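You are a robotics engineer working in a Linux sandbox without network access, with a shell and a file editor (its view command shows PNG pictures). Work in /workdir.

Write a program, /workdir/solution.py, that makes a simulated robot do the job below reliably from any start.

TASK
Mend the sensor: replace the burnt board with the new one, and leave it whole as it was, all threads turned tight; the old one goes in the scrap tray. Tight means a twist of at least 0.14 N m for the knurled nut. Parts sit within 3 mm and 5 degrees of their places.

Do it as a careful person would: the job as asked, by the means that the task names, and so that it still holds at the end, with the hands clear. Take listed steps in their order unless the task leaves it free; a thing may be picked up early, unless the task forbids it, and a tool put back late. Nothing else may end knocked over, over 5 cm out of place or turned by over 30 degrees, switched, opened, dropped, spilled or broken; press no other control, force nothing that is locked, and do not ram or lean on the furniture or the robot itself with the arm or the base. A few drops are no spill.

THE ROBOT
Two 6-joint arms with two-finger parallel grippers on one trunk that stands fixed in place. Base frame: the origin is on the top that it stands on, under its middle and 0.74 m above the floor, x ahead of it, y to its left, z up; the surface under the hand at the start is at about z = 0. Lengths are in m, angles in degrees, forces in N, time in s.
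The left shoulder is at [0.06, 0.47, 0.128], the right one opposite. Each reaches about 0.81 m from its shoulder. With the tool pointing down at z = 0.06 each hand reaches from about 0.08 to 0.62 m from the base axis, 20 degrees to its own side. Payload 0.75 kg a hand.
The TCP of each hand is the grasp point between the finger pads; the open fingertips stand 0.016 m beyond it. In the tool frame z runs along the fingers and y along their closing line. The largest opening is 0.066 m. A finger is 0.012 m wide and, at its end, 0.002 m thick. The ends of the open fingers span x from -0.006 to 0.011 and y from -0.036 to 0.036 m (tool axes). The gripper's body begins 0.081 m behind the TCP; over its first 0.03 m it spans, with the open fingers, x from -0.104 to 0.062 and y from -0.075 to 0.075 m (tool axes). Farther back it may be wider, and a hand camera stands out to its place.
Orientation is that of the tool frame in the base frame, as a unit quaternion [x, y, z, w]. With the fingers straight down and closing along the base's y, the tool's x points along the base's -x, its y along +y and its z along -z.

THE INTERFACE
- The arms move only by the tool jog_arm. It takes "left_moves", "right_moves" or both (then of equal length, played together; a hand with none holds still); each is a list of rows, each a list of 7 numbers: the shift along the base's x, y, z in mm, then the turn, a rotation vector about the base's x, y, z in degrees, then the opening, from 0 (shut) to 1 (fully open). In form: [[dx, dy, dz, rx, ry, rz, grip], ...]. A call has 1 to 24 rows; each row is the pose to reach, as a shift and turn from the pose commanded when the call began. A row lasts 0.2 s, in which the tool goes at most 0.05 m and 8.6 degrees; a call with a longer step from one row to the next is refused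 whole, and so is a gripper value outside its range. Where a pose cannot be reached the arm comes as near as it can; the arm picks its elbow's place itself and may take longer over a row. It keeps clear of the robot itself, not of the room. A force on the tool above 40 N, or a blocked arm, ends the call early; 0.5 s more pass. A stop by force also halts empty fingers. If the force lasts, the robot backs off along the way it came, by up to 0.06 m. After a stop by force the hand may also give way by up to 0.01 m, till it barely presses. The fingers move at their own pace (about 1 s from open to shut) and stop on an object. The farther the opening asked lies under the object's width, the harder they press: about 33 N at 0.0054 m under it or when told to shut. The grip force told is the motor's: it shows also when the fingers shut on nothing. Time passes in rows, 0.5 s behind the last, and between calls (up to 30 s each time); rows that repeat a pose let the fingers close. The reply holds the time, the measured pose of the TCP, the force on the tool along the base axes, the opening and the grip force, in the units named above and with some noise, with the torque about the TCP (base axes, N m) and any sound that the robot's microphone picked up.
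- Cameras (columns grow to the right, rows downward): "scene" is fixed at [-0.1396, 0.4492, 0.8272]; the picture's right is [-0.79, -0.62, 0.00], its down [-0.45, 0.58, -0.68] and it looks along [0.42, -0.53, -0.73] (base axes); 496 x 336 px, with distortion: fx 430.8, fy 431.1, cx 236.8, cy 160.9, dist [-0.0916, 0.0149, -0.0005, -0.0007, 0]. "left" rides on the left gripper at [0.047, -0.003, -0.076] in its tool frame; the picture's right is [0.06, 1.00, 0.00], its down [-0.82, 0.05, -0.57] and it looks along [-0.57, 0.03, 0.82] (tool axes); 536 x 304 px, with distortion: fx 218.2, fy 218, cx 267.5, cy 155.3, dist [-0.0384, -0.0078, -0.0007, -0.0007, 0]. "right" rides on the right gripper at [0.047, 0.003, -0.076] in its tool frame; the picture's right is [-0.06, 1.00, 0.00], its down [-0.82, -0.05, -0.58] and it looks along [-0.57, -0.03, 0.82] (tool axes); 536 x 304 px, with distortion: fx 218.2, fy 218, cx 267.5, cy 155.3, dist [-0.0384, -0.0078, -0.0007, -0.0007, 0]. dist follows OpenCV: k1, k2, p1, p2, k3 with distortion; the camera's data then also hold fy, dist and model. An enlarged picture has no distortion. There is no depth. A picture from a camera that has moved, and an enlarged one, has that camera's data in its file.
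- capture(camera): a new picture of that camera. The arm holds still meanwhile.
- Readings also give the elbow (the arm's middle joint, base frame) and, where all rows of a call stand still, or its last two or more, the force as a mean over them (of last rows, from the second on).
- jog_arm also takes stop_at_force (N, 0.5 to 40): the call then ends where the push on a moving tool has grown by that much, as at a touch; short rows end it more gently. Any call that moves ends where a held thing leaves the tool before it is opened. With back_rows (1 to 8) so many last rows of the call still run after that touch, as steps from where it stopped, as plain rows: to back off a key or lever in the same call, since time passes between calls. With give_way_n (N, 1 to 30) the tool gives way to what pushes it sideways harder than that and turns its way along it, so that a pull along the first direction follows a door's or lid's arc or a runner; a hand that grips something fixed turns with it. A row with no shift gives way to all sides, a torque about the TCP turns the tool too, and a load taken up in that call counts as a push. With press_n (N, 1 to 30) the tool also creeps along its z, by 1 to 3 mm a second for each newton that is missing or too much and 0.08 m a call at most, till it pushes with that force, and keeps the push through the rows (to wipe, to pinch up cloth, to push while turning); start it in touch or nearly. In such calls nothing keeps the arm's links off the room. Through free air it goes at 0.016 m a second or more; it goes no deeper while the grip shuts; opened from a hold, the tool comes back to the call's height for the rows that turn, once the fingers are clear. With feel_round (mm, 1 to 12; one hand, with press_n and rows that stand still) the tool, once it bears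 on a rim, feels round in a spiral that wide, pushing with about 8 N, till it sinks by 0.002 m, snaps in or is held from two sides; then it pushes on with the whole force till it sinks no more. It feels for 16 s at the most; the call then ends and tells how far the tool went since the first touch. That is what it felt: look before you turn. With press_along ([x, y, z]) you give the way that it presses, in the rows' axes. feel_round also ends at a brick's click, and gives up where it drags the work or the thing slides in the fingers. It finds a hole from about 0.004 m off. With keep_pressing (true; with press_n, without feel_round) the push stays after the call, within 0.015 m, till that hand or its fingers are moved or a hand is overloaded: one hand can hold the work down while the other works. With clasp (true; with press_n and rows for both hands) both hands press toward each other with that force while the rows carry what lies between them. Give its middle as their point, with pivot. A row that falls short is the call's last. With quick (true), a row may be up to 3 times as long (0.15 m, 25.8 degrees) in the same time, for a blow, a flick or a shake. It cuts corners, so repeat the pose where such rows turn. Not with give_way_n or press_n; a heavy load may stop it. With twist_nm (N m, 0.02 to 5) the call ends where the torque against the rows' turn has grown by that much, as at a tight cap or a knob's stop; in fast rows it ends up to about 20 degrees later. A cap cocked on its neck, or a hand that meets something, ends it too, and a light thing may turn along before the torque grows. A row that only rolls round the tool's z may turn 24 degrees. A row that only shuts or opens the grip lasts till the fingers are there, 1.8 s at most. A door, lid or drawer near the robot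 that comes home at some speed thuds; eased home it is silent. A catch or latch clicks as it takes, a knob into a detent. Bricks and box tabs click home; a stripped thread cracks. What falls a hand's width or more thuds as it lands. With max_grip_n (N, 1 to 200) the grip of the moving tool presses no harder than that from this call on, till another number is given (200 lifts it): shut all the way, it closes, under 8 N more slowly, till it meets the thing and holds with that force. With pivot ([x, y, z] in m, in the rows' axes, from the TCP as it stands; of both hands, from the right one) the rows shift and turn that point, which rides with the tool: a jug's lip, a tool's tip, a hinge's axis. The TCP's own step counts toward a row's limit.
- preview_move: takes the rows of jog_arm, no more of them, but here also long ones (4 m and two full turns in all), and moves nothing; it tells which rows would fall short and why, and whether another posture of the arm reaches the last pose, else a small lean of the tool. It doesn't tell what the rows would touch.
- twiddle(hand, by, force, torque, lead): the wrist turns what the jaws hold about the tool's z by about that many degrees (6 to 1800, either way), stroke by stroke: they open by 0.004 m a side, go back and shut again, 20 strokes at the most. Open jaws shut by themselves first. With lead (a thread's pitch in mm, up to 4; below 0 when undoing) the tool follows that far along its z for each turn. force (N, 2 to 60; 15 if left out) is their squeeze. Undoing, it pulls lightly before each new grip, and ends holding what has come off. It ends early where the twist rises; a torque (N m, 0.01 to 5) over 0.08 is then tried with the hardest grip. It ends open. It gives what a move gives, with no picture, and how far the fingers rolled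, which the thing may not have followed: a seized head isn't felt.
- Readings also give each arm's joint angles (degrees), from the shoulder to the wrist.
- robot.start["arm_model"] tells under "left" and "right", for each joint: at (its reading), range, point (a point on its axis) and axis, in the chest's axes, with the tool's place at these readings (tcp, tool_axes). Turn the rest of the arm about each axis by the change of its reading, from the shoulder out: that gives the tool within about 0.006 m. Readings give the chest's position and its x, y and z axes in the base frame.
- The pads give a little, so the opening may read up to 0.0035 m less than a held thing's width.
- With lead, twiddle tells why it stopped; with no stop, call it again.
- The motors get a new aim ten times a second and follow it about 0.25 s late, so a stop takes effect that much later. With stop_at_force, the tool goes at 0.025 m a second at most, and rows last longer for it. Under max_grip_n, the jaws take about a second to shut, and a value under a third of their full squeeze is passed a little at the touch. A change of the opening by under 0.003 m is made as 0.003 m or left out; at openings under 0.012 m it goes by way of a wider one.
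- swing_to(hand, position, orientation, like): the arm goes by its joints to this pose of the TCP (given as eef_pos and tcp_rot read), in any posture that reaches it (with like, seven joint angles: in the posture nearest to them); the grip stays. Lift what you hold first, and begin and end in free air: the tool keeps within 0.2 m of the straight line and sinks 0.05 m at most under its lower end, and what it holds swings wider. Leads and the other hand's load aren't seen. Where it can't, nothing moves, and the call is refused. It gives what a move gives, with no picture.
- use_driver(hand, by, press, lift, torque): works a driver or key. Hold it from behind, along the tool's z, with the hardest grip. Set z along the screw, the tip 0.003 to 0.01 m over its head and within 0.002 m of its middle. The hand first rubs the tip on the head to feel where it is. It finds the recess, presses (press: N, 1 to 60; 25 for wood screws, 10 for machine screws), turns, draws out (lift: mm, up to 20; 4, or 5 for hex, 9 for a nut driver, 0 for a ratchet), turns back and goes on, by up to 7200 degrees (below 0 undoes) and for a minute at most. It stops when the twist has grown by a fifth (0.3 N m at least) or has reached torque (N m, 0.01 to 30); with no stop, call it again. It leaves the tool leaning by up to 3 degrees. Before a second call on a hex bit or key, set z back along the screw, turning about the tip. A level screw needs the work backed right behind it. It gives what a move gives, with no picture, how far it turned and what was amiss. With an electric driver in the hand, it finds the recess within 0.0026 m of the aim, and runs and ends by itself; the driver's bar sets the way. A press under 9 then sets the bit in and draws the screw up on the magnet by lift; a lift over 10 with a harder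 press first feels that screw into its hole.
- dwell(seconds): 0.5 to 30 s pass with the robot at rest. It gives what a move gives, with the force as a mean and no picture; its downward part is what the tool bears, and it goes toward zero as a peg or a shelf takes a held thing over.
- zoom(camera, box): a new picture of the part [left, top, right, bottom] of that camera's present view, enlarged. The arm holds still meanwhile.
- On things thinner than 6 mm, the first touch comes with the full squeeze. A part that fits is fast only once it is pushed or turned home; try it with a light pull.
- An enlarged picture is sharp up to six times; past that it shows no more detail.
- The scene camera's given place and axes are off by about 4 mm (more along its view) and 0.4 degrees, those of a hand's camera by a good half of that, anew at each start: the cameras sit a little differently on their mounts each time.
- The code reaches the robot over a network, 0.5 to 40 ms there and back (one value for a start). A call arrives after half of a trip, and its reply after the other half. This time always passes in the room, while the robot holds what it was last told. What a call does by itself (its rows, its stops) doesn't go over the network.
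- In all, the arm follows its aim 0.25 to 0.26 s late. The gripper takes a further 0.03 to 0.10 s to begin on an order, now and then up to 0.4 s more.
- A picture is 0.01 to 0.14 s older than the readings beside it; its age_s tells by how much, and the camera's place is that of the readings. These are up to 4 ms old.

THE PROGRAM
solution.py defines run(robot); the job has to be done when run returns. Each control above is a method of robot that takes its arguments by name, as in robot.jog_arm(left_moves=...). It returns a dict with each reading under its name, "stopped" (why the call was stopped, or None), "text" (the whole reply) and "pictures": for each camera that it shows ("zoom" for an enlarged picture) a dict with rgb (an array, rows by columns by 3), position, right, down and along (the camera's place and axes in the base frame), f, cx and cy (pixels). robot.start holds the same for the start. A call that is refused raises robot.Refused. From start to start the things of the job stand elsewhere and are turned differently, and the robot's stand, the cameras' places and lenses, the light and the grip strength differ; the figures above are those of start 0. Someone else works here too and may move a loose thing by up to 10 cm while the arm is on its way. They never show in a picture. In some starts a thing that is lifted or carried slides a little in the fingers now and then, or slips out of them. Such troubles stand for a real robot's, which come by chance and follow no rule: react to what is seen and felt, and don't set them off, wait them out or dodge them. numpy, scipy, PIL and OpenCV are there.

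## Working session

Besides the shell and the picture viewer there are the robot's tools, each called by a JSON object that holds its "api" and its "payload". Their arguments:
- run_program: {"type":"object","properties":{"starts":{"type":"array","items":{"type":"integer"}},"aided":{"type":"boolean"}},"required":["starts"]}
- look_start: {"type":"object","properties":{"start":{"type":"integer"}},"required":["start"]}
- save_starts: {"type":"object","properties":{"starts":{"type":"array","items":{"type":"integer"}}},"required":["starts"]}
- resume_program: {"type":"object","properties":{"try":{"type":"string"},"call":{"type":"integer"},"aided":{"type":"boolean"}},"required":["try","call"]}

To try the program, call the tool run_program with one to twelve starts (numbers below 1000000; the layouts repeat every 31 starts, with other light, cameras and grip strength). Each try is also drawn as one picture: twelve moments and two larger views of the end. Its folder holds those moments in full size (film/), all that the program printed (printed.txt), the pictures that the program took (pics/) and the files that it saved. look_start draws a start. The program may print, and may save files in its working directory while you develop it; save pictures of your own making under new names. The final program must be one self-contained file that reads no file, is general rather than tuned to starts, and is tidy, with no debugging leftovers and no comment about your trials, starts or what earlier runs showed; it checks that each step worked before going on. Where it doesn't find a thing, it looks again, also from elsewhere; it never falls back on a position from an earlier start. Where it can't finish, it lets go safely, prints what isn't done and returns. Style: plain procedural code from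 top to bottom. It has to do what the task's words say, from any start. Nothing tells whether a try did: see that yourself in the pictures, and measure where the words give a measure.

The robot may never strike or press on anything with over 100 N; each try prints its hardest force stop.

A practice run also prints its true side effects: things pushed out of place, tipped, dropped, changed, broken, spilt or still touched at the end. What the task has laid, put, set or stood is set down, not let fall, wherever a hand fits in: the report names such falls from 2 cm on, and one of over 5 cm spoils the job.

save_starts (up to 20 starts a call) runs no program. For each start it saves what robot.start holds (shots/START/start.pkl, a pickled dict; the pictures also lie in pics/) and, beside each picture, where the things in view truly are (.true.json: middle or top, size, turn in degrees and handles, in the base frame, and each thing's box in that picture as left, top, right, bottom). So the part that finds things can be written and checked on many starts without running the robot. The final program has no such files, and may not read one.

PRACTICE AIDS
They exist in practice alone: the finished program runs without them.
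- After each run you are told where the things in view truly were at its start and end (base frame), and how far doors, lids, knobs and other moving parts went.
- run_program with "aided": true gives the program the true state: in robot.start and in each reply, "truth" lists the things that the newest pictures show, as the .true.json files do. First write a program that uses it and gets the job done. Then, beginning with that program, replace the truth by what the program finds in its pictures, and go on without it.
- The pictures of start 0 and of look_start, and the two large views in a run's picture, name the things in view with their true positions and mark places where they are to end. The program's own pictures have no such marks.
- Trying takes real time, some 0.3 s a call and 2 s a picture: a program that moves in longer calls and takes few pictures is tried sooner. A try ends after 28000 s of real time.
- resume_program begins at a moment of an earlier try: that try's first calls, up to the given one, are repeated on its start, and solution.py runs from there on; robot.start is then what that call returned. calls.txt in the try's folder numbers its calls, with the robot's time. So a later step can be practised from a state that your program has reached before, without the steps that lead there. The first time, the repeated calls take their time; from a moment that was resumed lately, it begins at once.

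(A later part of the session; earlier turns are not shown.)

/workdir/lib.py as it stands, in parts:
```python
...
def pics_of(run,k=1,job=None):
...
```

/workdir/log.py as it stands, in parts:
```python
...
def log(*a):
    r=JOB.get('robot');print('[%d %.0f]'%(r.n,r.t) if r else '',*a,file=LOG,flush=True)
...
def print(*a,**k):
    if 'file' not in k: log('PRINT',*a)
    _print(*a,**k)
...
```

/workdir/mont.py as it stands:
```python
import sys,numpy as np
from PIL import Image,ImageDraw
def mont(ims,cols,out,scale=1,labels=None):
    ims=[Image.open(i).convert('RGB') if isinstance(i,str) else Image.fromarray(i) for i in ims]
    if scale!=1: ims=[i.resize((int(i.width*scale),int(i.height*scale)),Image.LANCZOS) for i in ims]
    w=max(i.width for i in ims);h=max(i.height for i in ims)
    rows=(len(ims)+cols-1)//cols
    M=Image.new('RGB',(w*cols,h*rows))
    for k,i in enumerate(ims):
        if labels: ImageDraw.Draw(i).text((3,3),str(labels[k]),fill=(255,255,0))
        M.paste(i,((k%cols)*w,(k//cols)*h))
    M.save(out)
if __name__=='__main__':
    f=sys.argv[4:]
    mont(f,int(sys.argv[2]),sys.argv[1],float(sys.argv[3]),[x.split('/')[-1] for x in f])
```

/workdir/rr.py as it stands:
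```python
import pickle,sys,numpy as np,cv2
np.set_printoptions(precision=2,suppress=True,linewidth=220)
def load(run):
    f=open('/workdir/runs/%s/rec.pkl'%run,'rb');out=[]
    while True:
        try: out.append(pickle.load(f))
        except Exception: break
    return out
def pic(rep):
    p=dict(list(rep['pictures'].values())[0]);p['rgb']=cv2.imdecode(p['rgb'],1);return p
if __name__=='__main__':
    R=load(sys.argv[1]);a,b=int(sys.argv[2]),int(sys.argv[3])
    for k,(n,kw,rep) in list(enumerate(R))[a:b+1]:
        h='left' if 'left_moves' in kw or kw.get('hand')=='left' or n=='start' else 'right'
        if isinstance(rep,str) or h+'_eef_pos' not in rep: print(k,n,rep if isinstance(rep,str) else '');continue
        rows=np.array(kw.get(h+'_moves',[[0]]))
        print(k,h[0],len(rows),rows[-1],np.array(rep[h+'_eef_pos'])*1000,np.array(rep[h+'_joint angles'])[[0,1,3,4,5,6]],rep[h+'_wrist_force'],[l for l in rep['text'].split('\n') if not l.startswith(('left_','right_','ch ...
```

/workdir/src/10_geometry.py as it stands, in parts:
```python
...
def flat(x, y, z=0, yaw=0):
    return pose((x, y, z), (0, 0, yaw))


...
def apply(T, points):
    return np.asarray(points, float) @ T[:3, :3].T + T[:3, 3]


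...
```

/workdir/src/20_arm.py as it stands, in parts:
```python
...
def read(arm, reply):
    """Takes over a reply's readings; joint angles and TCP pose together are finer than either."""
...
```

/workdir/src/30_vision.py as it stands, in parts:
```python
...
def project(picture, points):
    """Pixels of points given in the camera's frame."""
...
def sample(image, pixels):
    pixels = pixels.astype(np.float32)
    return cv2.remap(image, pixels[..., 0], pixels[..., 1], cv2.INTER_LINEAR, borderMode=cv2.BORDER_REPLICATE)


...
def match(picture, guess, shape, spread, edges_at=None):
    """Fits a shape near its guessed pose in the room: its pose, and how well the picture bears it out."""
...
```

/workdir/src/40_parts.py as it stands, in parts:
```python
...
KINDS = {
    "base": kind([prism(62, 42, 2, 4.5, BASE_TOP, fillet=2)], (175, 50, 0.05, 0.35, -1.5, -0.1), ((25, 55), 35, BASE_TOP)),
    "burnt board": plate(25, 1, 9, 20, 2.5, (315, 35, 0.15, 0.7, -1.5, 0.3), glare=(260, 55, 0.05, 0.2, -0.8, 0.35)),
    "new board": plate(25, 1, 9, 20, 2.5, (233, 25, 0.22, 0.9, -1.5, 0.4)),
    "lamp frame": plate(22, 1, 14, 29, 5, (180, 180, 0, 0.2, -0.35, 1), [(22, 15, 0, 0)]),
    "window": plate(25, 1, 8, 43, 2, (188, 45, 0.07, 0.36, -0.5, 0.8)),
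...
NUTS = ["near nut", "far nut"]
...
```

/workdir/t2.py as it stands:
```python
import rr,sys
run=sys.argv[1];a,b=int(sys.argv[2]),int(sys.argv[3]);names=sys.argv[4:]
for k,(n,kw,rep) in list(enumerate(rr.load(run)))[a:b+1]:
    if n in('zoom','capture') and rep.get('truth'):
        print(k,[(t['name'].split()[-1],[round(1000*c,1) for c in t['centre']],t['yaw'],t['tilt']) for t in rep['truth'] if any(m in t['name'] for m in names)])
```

View /workdir/runs/036_start8/film.png

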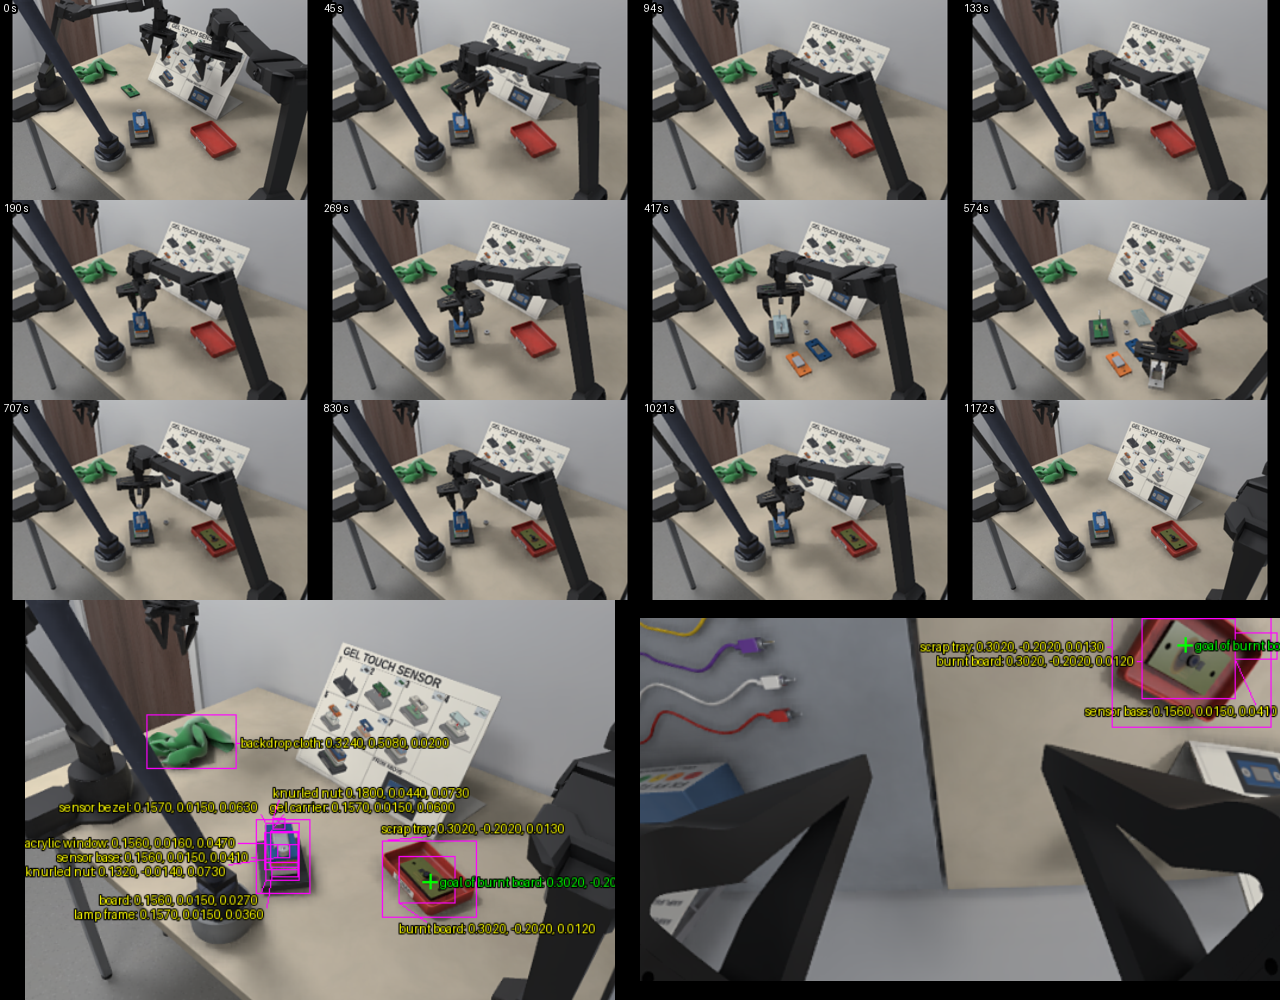

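```bash
cd /workdir; cp -r src old/src_036; grep -n -B62 -A3 "Trying again" runs/036_start8/log.txt | grep -v " rec " | cut -c1-200; echo ------; grep -n -B14 -A3 "Trying again" runs/036_start21/log.txt | grep -v " rec " | cut -c1-220 | head -50
```

```text
523-[798 890]  watch near nut (array([148.79,   6.89, 179.49]), array([ 32.79,  34.92, -96.24])) 68.3 (156.2 13.5 2.0 48.0) [(158, 16, 0, -131.0, 0)] [67, 0]
524-[798 890] STEP 14 screw the far nut on
527-[803 893]  located right far nut (260.7 -20.2 1.3 -114.1) [(183, 44, 67, 121.0, 0), (261, -19, 0, -169.0, 0)]  6
528-[803 893]   down (259.5 -22.9 22.3) open 42
529-[805 896]   settle True (-0.3 0.1 3.1 -0.1 -0.4 0.2)
530-[806 897]   go z6 (0.2 -0.7 -1.1 -0.4 0.2 0.1) F(-0.6 -1.2 3.0) Tz-0.01 w41.8 
531-[809 899]   settle True (0.6 0.5 -0.4 0.0 0.2 -0.1)
532-[811 901]   shut far nut (260.7 -22.5 22.2) F(-1.3 -4.1 -0.2) Tz-0.06 w17.6 
533-[812 902]   go z21 (0.7 0.0 -4.7 -0.4 0.2 0.0) F(1.0 0.8 -4.5) Tz0.00 w17.6 
535-[815 905]  glanced sensor
537-[817 906]   grasp True (-3.3 0.0 -19.8 0.1 1.2 0.0) [(183, 44, 67, 121.0, 0), (128, -13, 97, 168.0, 0)] [(158, 16, 0, -131.0, 0)]
538-[826 914]   settle False (0.0 2.5 1.2 0.1 -0.1 0.0)
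539-[826 914]   from (128.9 -14.2 109.1)
540-[828 917]   swing 96.8 (129.5 -12.5 102.3) F(-1.5 -8.7 12.7) Tz0.00 w17.6 
542-[829 917]   grasp True (-3.3 0.0 -19.6 0.4 2.1 0.0) [(183, 44, 67, 121.0, 0), (132, -8, 82, 168.0, 1)] [(158, 16, 0, -131.0, 0)]
543-[830 918]   go z98 (-0.5 -0.4 -4.2 -0.3 0.1 -0.3) F(-0.8 1.4 -5.2) Tz0.03 w17.6 
545-[832 919]   grasp True (-3.1 0.0 -19.3 0.7 1.8 0.0) [(183, 44, 67, 121.0, 0), (130, -12, 92, 168.0, 2)] [(158, 16, 0, -131.0, 0)]
546-[834 921]   settle True (0.2 -0.2 -0.6 -0.1 0.1 -0.2)
547-[834 921]   from (129.5 -16.8 106.7)
548-[836 924]   swing 96.4 (130.0 -15.1 102.6) F(-0.6 -6.6 12.5) Tz0.02 w17.6 
550-[837 924]   grasp True (-3.0 0.2 -19.2 1.0 2.1 0.0) [(183, 44, 67, 121.0, 0), (132, -11, 81, 167.0, 2)] [(158, 16, 0, -131.0, 0)]
551-[838 926]   go z97 (-0.6 -1.0 -2.6 -0.1 0.0 -0.4) F(0.1 1.5 -4.2) Tz-0.02 w17.6 
553-[840 926]   grasp True (-3.0 0.1 -19.1 1.0 2.1 0.0) [(183, 44, 67, 121.0, 0), (131, -14, 94, 167.0, 2)] [(158, 16, 0, -131.0, 0)]
554-[841 928]   settle True (0.3 -0.4 0.0 -0.2 -0.0 -0.2)
555-[841 928]   from (128.9 -17.8 107.2)
556-[843 931]   swing 96.1 (128.6 -18.3 102.3) F(-0.6 -5.3 17.9) Tz0.06 w17.6 
558-[844 931]   grasp True (-3.3 0.2 -19.1 1.0 3.5 0.0) [(183, 44, 67, 121.0, 0), (130, -14, 82, 166.0, 1)] [(158, 16, 0, -131.0, 0)]
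559-[845 932]   go z97 (-0.4 0.3 -3.0 -0.0 0.0 -0.0) F(0.1 0.6 -4.2) Tz-0.05 w17.6 
561-[847 933]   grasp True (-3.7 0.2 -19.2 0.7 5.5 0.0) [(183, 44, 67, 121.0, 0), (133, -12, 96, 165.0, 2)] [(158, 16, 0, -131.0, 0)]
562-[849 935]   settle True (-0.3 0.1 -0.6 0.1 0.0 0.1)
563-[849 935]   from (130.1 -15.0 106.9)
564-[851 938]   swing 96.5 (130.3 -15.1 102.1) F(-1.3 -9.4 16.9) Tz0.00 w17.6 
566-[852 938]   grasp True (-3.6 0.2 -19.1 0.8 5.1 0.0) [(183, 44, 67, 121.0, 0), (132, -12, 82, 164.0, 1)] [(158, 16, 0, -131.0, 0)]
567-[853 939]   go z97 (0.1 0.4 -0.8 -0.6 0.1 0.1) F(-0.1 -1.3 -4.4) Tz-0.01 w17.6 
569-[855 940]   grasp True (-3.8 0.1 -19.3 0.5 5.3 0.1) [(183, 44, 67, 121.0, 0), (133, -12, 94, 165.0, 1)] [(158, 16, 0, -131.0, 0)]
570-[856 941]   settle True (0.0 -0.4 1.2 0.2 -0.3 0.1)
571-[856 941]   from (130.5 -17.3 108.8)
572-[858 944]   swing 96.5 (130.1 -17.9 101.7) F(0.4 -4.5 13.7) Tz0.03 w17.6 
574-[859 944]   grasp True (-3.6 0.2 -18.9 0.3 6.0 0.1) [(183, 44, 67, 121.0, 0), (132, -14, 82, 164.0, 1)] [(158, 16, 0, -131.0, 0)]
575-[860 946]   go z98 (-0.3 0.7 -1.3 -0.1 0.1 0.0) F(0.9 0.8 -4.8) Tz0.00 w17.6 
577-[862 947]   grasp True (-4.0 0.2 -19.1 -0.1 7.1 0.1) [(183, 44, 67, 121.0, 0), (131, -11, 99, 163.0, 1)] [(158, 16, 0, -131.0, 0)]
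578-[864 949]   settle True (-0.4 0.2 0.1 0.4 -0.1 0.1)
579-[864 949]   from (128.3 -14.6 107.6)
580-[866 952]   swing 96.4 (128.5 -15.1 102.0) F(-1.4 -8.1 15.7) Tz0.04 w17.6 
582-[867 952]   grasp True (-3.8 0.2 -18.8 0.0 7.0 0.1) [(183, 44, 67, 121.0, 0), (130, -12, 82, 164.0, 1)] [(158, 16, 0, -131.0, 0)]
583-[868 953]   go z97 (-0.4 0.6 -3.4 -0.4 -0.0 -0.1) F(0.4 0.5 -4.4) Tz-0.02 w17.6 
584:[868 953] PRINT Trying again: the far nut does not go onto the studs
585-[870 955]   go z105 (0.2 0.5 -2.8 -0.3 -0.0 0.0) F(0.0 1.1 -4.2) Tz0.01 w17.6 
586-[870 955]  spot far nut (260.0 -20.0 -113.9)
------
173-[298 376]   grasp True (-1.6 0.0 -16.8 0.2 0.5 0.0) [(278, 114, 42, -59.0, 0)] [(180, 35, 0, -141.0, 0)]
174-[300 379]   go z-1 (-0.1 -1.0 2.0 -0.0 0.0 -0.3) F(0.3 0.2 10.0) Tz-0.04 w49.1 
176-[305 384]  located left bezel (280.0 110.0 2.1 121.1) [(278, 114, 0, -60.0, 0)]  4
177-[305 384] STEP 4 take the gel carrier off
178-[306 387]   go z132 (2.0 -3.2 5.8 -0.7 -0.4 -0.0) F(-2.1 8.9 -2.5) Tz0.00 w66.1 
181-[309 388]  located left sensor (180.8 28.3 -1.1 39.5) [(180, 35, 0, -141.0, 0)] {} 4
182-[310 388]  spot gel carrier (90.0 190.0 96.1)
183-[310 388]   down (183.1 30.2 68.4) open 66
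184-[312 390]   settle True (1.1 -0.3 1.8 0.1 -0.2 0.1)
185-[313 392]   go z52 (1.6 -1.3 1.7 -0.2 -0.3 -0.1) F(1.1 -1.5 2.8) Tz0.04 w66.1 
186-[317 394]   settle True (0.7 0.0 -0.6 -0.2 0.0 0.2)
187:[319 397] PRINT Trying again: the fingers did not get the gel carrier
--
392-[610 695]  located left sensor (181.8 29.7 0.2 39.6) [(180, 34, 0, -141.0, 0)] {} 3
393-[610 695] STEP 11 put the gel carrier on
396-[614 700]  located left gel carrier (201.8 208.9 -0.4 118.1) [(200, 215, 0, -63.0, 0)]  3
397-[614 700]   down (200.4 211.6 18.1) open 66
398-[617 702]   settle True (-0.3 -1.3 2.7 -0.3 -0.3 0.1)
399-[618 704]   go z2 (-0.2 0.5 -0.1 -0.2 -0.0 0.2) F(-0.4 -1.3 3.7) Tz-0.05 w65.9 
400-[618 704]   settle True (-0.2 0.5 -0.1 -0.2 -0.0 0.2)
401-[620 706]   shut gel carrier (200.2 212.0 17.6) F(0.1 -0.3 -0.5) Tz-0.03 w42.8 
402-[621 707]   go z17 (0.4 -0.6 -0.4 -0.2 -0.1 -0.1) F(0.2 0.1 -6.6) Tz0.01 w42.8 
403:[622 709] PRINT Trying again: the gel carrier slipped from the fingers
404-[624 713]   go z132 (2.1 0.3 -8.2 0.9 -0.7 0.3) F(-2.6 9.4 -2.1) Tz0.02 w66.1 
```

```bash
cd /workdir && python3 rr.py 036_start21 316 322 | cut -c1-330; python3 - <<'E'
import rr,glob,re,collections
R=rr.load('036_start21')
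for k in range(315,323):
    r=R[k][2]
    if 'left_grip_width' in r: print(k,R[k][0],r['left_grip_width'],r['left_gripper_force'],{a:b for a,b in R[k][1].items() if 'moves' not in a})
C=collections.defaultdict(list)
for f in sorted(glob.glob('runs/03[56]_*/log.txt')):
    step=None;n=0
    for l in open(f):
        if 'STEP' in l or 'END' in l:
            if n: C[step].append(n)
            step=' '.join(l.split()[4:]);n=0
        if ' swing ' in l: n+=1
for k,v in C.items(): print(k,v)
E
sed -n 187,215p runs/036_start21/log.txt | cut -c1-200;  python3 t2.py 036_start21 305 330 gel base
```

```text
316 l 1 [ 3.01 -5.54 14.64 -2.07 -0.99 -0.11  1.  ] [183.5  30.2  65.6] [ 75.5  24.   88.   -3.   67.4 -69.3] [1.0, -4.0, -3.3] ["left joints allow a turn about the tool's z of: [100.0, -240.0]"]
317 l 1 [-1.1   0.06  1.38 -0.07  0.31  0.21  1.  ] [183.5  30.4  66.7] [ 75.5  24.   88.   -3.   67.5 -68.9] [0.2, -0.2, -4.6] ["left joints allow a turn about the tool's z of: [100.0, -240.0]"]
318 l 1 [ 1.64  2.77 -7.66  0.93 -0.05 -0.04  1.  ] [185.1  29.4  66.7] [ 75.4  23.9  88.   -3.   67.2 -69.2] [0.9, -4.7, 0.1] ["left joints allow a turn about the tool's z of: [100.0, -240.0]"]
319 l 2 [ 0.  0.  0. -0.  0. -0.  0.] [183.6  30.3  66. ] [ 75.4  23.9  88.1  -2.8  67.3 -69.3] [-0.6, -5.1, 0.1] ["left joints allow a turn about the tool's z of: [100.0, -240.0]"]
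320 l 1 [ 0.11 -0.07 -0.63 -0.14  0.18 -0.19  0.  ] [183.6  30.3  66. ] [ 75.4  23.9  88.1  -2.8  67.3 -69.3] [0.7, -4.7, 0.2] ["left joints allow a turn about the tool's z of: [100.0, -240.0]"]
321 l 2 [ 0.    0.    0.   -0.   -0.    0.    0.89] [184.8  30.3  66. ] [ 75.3  23.9  88.2  -2.8  67.1 -69.4] [0.9, -5.0, -0.1] ["left joints allow a turn about the tool's z of: [100.0, -240.0]"]
322 l 8 [ 1.1  -1.28 60.97 -1.   -0.4   0.55  0.89] [186.8  29.1 120.2] [ 75.1  21.   81.9  -2.8  76.2 -69.6] [-0.2, -0.4, -4.9] ["left joints allow a turn about the tool's z of: [100.0, -240.0]"]
315 jog_arm 0.0661 0.2 {}
316 jog_arm 0.0661 0.1 {}
317 jog_arm 0.0661 0.1 {}
318 jog_arm 0.0661 0.0 {}
319 jog_arm 0.049 32.7 {'max_grip_n': 30.0}
320 jog_arm 0.049 32.8 {}
321 jog_arm 0.0589 0.1 {}
322 jog_arm 0.0589 0.1 {}
put the new board on [2, 3, 2, 1, 1, 1, 1, 2, 1, 2, 1, 3, 1, 5, 1, 2, 1, 1, 1, 1]
put the lamp frame on [1, 3, 1, 1, 1, 5, 2, 1, 2, 3, 1, 1, 1, 1, 1, 1, 1, 2, 2, 1]
put the window on [1, 1, 1, 1, 1, 2, 1, 2, 1, 1, 1, 1, 1, 1, 1, 1, 1, 1, 2, 1]
put the gel carrier on [1, 2, 1, 1, 1, 1, 1, 2, 1, 2, 1, 2, 2, 1, 1, 3, 1, 1, 1, 1]
put the bezel on [1, 2, 1, 1, 1, 1, 1, 1, 1, 1, 1, 1, 1, 2, 2, 1, 1, 1, 3, 2]
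screw the near nut on [1, 1, 1, 1, 1, 2, 2, 1, 1, 3, 1, 1, 1, 1, 2, 2, 2, 1, 1, 2]
screw the far nut on [1, 5, 1, 1, 1, 1, 2, 1, 6, 1, 2, 1, 1, 4, 1, 2, 2, 1, 1, 7]
[319 397] PRINT Trying again: the fingers did not get the gel carrier
[324 402]    rec 0.70 n580 (1.0 0.4 1.1 0.5 0.5 0.1) tilt 0.7
[324 402]    rec 0.78 n548 (1.0 0.5 1.1 0.7 0.4 0.0) tilt 0.9
[326 403]    rec 0.72 n577 (-1.5 0.2 -2.0 0.0 0.2 -0.0) tilt 0.2
[326 403]    rec 0.79 n546 (-1.4 0.3 -1.8 0.7 0.2 -0.0) tilt 0.7
[326 403]    rec 0.75 n251 (-0.0 0.1 -0.0 0.2 0.2 -0.0) tilt 0.3
[326 403]  located left sensor (181.5 27.9 -0.7 39.6) [(180, 35, 0, -141.0, 0)] {} 4
[328 404]    rec 0.78 n548 (0.1 0.9 1.5 0.6 0.3 -0.0) tilt 0.7
[330 405]    rec 0.78 n546 (-0.6 0.4 -1.7 0.7 -0.1 -0.0) tilt 0.7
[330 405]  located left sensor (181.5 27.6 -0.2 39.5) [(180, 35, 0, -141.0, 0)] {} 4
[331 405]  spot gel carrier (200.0 210.0 118.3)
[331 405]   down (183.8 29.6 69.3) open 53
[332 406]   settle True (-0.1 1.0 3.9 0.1 -0.2 0.1)
[333 408]   go z53 (-0.9 1.4 -1.1 -0.1 -0.0 -0.5) F(0.6 -2.2 3.7) Tz-0.02 w52.9 
[336 410]   settle True (-0.1 -0.0 0.6 -0.6 -0.2 -0.1)
[338 412]   shut gel carrier (182.9 29.8 69.9) F(0.9 -5.1 1.5) Tz0.04 w42.8 
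[339 414]   go z91 (0.2 1.1 -3.5 0.2 0.0 -0.3) F(-0.1 -0.2 -5.5) Tz0.00 w42.8 
[341 418]   go z105 (0.6 -2.4 6.7 -0.8 -0.6 -0.4) F(3.4 -6.8 -0.5) Tz-0.06 w42.8 
[343 419]    rec 0.92 n227 (0.2 -0.0 1.6 -0.8 0.2 -0.2) tilt 0.8
[343 419]   grasp True (-2.2 -0.1 -17.5 -0.2 -0.0 0.2) [(196, 220, 39, -62.0, 1)] [(180, 35, 0, -141.0, 0)]
[345 422]   go z-0 (1.1 -0.8 2.8 -0.3 -0.2 -0.1) F(-1.2 0.3 13.3) Tz0.01 w42.8 
[350 427]    rec 0.90 n255 (1.3 -0.9 2.9 -0.0 0.1 -0.0) tilt 0.1
[350 427]  located left gel carrier (201.3 210.7 2.9 118.2) [(200, 215, 0, -63.0, 0)]  3
[350 427] STEP 5 take the window off
[351 431]   go z132 (1.6 -1.7 -8.4 0.8 0.2 -0.0) F(-2.9 9.6 -1.5) Tz-0.03 w65.9 
[352 431]    rec 0.75 n582 (-0.2 0.5 1.2 0.7 0.5 -0.4) tilt 0.9
[354 432]    rec 0.74 n577 (-0.6 1.3 -1.8 0.4 0.0 0.3) tilt 0.4
[354 432]  located left sensor (180.9 28.0 -0.6 39.4) [(180, 35, 0, -141.0, 0)] {} 3
[355 432]  spot window (90.0 190.0 96.1)
305 [('base', [180.0, 35.0, 41.0], -141.0, 0), ('carrier', [180.0, 34.0, 61.0], -141.0, 0)]
307 [('base', [180.0, 35.0, 41.0], -141.0, 0), ('carrier', [180.0, 34.0, 61.0], -141.0, 0)]
309 [('base', [180.0, 35.0, 41.0], -141.0, 0), ('carrier', [180.0, 34.0, 61.0], -141.0, 0)]
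310 [('base', [180.0, 35.0, 41.0], -141.0, 0), ('carrier', [180.0, 34.0, 61.0], -141.0, 0)]
324 [('base', [180.0, 35.0, 41.0], -141.0, 0), ('carrier', [180.0, 34.0, 61.0], -141.0, 0)]
326 [('base', [180.0, 35.0, 41.0], -141.0, 0), ('carrier', [180.0, 34.0, 61.0], -141.0, 0)]
328 [('base', [180.0, 35.0, 41.0], -141.0, 0), ('carrier', [180.0, 34.0, 61.0], -141.0, 0)]
330 [('base', [180.0, 35.0, 41.0], -141.0, 0), ('carrier', [180.0, 34.0, 61.0], -141.0, 0)]
```

```bash
cd /workdir && cat > t22.py <<'E'
import rr,glob,sys,numpy as np
for d in sorted(sum((glob.glob('runs/%s_*'%a) for a in sys.argv[1:]),[])):
    run=d.split('/')[1];R=rr.load(run);last={};out=[];held=-9
    for k,(n,kw,rep) in enumerate(R):
        if isinstance(rep,str): continue
        for h in('left','right'):
            if rep.get(h+'_gripper_force',0)>10: held=k
        if n in('zoom','capture') and rep.get('truth'):
            for t in rep['truth']:
                if 'nut' in t['name'] or 'top' in t['name'] or 'cloth' in t['name']: continue
                c=np.array(t['centre'])*1000;o=last.get(t['name'])
                if o is not None and np.linalg.norm(c-o[0])>9 and (held<o[1] or t['name'] in('sensor base','scrap tray')): out.append('%d-%d %s (%d %d)->(%d %d)'%(o[1],k,t['name'],*o[0][:2],*c[:2]))
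                last[t['name']]=(c,k)
    if out: print(run,out)
E
python3 t22.py 02? 035 036; python3 - <<'E'
import glob,re,collections
C=collections.defaultdict(list)
for f in sorted(glob.glob('/workdir/runs/03[56]_*/log.txt')):
    L=[l for l in open(f) if ' rec ' not in l];step=None
    for i,l in enumerate(L):
        if 'STEP' in l: step=' '.join(l.split()[4:])
        if ' swing ' in l and ' go z' in L[i+2] and ' grasp' not in L[i+3]:
            v=re.findall(r'\(([-\d. ]+)\)',L[i+2]);C[step].append((float(v[0].split()[2]),round(float(v[1].split()[2]))))
for k,v in C.items(): print(k,sorted(v))
E
```

```text
put the new board on [(4.4, 17), (5.2, 19), (5.3, 17), (5.4, 14), (5.5, 8), (5.5, 15), (5.7, 14), (5.7, 17), (5.8, 10), (5.9, 7), (5.9, 20), (6.0, 14), (6.2, 7), (6.2, 12), (6.2, 14), (6.5, 12), (6.5, 18), (8.0, 13), (8.6, 3), (8.6, 14), (10.5, 6)]
put the lamp frame on [(-5.7, -5), (5.3, 19), (5.4, 22), (5.5, 18), (5.6, 18), (5.8, 9), (5.9, 15), (5.9, 16), (6.1, 12), (6.1, 17), (6.2, 8), (6.2, 18), (6.5, 10), (6.6, 14), (6.6, 17), (6.7, 10), (6.7, 17), (6.8, 6), (7.3, 16), (7.5, 17), (8.0, 17)]
put the window on [(4.1, 7), (4.6, 17), (4.8, 15), (4.9, 18), (5.0, 12), (5.2, 8), (5.2, 13), (5.3, 12), (5.3, 16), (5.4, 6), (5.5, 18), (5.6, 14), (5.6, 17), (5.9, 13), (6.1, 14), (6.2, 14), (6.3, 26), (6.4, 18), (6.6, 16), (7.0, 12)]
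put the gel carrier on [(4.9, 14), (5.1, 19), (5.2, 15), (5.2, 18), (5.3, 10), (5.5, 15), (5.5, 16), (5.6, 3), (5.6, 10), (5.6, 11), (5.7, 17), (5.8, 14), (5.8, 16), (5.9, 15), (6.3, 13), (6.8, 16), (6.9, 26), (7.1, 18), (7.1, 19), (7.4, 16)]
put the bezel on [(3.4, -6), (4.3, 16), (4.6, 15), (4.9, 17), (5.0, 5), (5.0, 12), (5.0, 13), (5.1, 16), (5.1, 20), (5.2, 13), (5.2, 15), (5.3, 13), (5.3, 14), (5.4, 8), (5.5, 15), (5.6, 4), (5.6, 16), (5.8, 16), (5.9, 5), (5.9, 15), (6.5, 17), (16.3, 18)]
screw the near nut on [(3.5, 11), (3.9, 2), (3.9, 6), (4.2, 4), (4.3, 3), (4.4, 19), (4.5, 3), (4.5, 6), (4.5, 18), (4.6, 8), (4.8, 6), (4.8, 9), (4.8, 15), (4.9, 16), (5.0, 15), (5.0, 19), (5.2, 5), (5.2, 6), (5.7, 18), (5.8, 12)]
screw the far nut on [(-3.4, -4), (2.6, 11), (3.0, 14), (3.5, 6), (3.7, 10), (4.2, 14), (4.3, 5), (4.3, 7), (4.4, -1), (4.4, 15), (4.4, 15), (4.5, 10), (4.6, 0), (4.7, 13), (4.7, 14), (4.7, 19), (5.0, 18), (5.2, 12), (5.8, 15), (6.3, 5), (6.6, 5)]Traceback (most recent call last):
  File "/workdir/t22.py", line 11, in <module>
    c=np.array(t['centre'])*1000;o=last.get(t['name'])
               ~^^^^^^^^^^
KeyError: 'centre'
```

```bash
cd /workdir && sed -i "s/if 'nut' in t\['name'\] or/if 'centre' not in t or 'nut' in t['name'] or/" t22.py && python3 t22.py 02? 035 036 | cut -c1-400
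```

```text
021_start0 ['231-239 sensor base (186 66)->(173 62)']
021_start13 ['664-666 acrylic window (85 -132)->(73 -151)', '666-669 acrylic window (73 -151)->(46 -192)']
021_start29 ['224-233 sensor base (219 38)->(205 27)']
022_start22 ['391-393 board (295 -3)->(333 15)', '393-396 board (333 15)->(352 24)']
022_start29 ['523-525 sensor bezel (325 130)->(347 134)', '525-528 sensor bezel (347 134)->(375 140)']
022_start7 ['163-172 sensor base (329 32)->(324 -36)', '172-178 sensor base (324 -36)->(325 -26)', '172-178 acrylic window (323 -37)->(325 -27)', '172-178 gel carrier (323 -37)->(325 -27)', '172-178 sensor bezel (324 -37)->(325 -26)']Traceback (most recent call last):
  File "/workdir/t22.py", line 3, in <module>
    run=d.split('/')[1];R=rr.load(run);last={};out=[];held=-9
                          ~~~~~~~^^^^^
  File "/workdir/rr.py", line 4, in load
    f=open('/workdir/runs/%s/rec.pkl'%run,'rb');out=[]
FileNotFoundError: [Errno 2] No such file or directory: '/workdir/runs/023_start7/rec.pkl'
```

```bash
cd /workdir && python3 t22.py 035 036 | cut -c1-500
```

```text
035_start12 ['451-453 board (320 244)->(336 297)']
035_start20 ['480-482 lamp frame (158 187)->(156 205)', '482-490 lamp frame (156 205)->(155 238)']
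036_start15 ['288-295 sensor base (298 27)->(298 21)', '490-492 board (312 327)->(262 334)']
```

```bash
cd /workdir && cat > t23.py <<'E'
from lib import *
import re
ims=[];lab=[]
for run in ('036_start1','036_start8'):
    job,pics=pics_of(run,13);L=open('runs/%s/log.txt'%run).read().split('\n');done=set()
    for l in L:
        m=re.match(r'\[(\d+) \d+\]  located \w+ ([a-z ]+) \(([-\d. ]+)\)',l)
        if m and m[2] not in done and m[2] in KINDS and m[2] not in NUTS+['scrap tray'] and int(m[1]) in pics:
            done.add(m[2]);p=pics[int(m[1])];x,y,z,yaw=map(float,m[3].split())
            X,Y=np.meshgrid(np.arange(-55,55,.2),np.arange(-32,32,.2))
            ims.append(sample(p['rgb'],project(p,apply(inv(p['pose'])@flat(x,y,z,yaw),np.stack([X,-Y,0*X+KINDS[m[2]]['top']],-1)))));lab.append(m[2]+' %d'%yaw)
mont(ims,3,'m.png',1,lab)
E
python3 t23.py; ls start0/pics
```

```text
000_left.json
000_left.png
000_right.json
000_right.png
000_scene.json
000_scene.png
```

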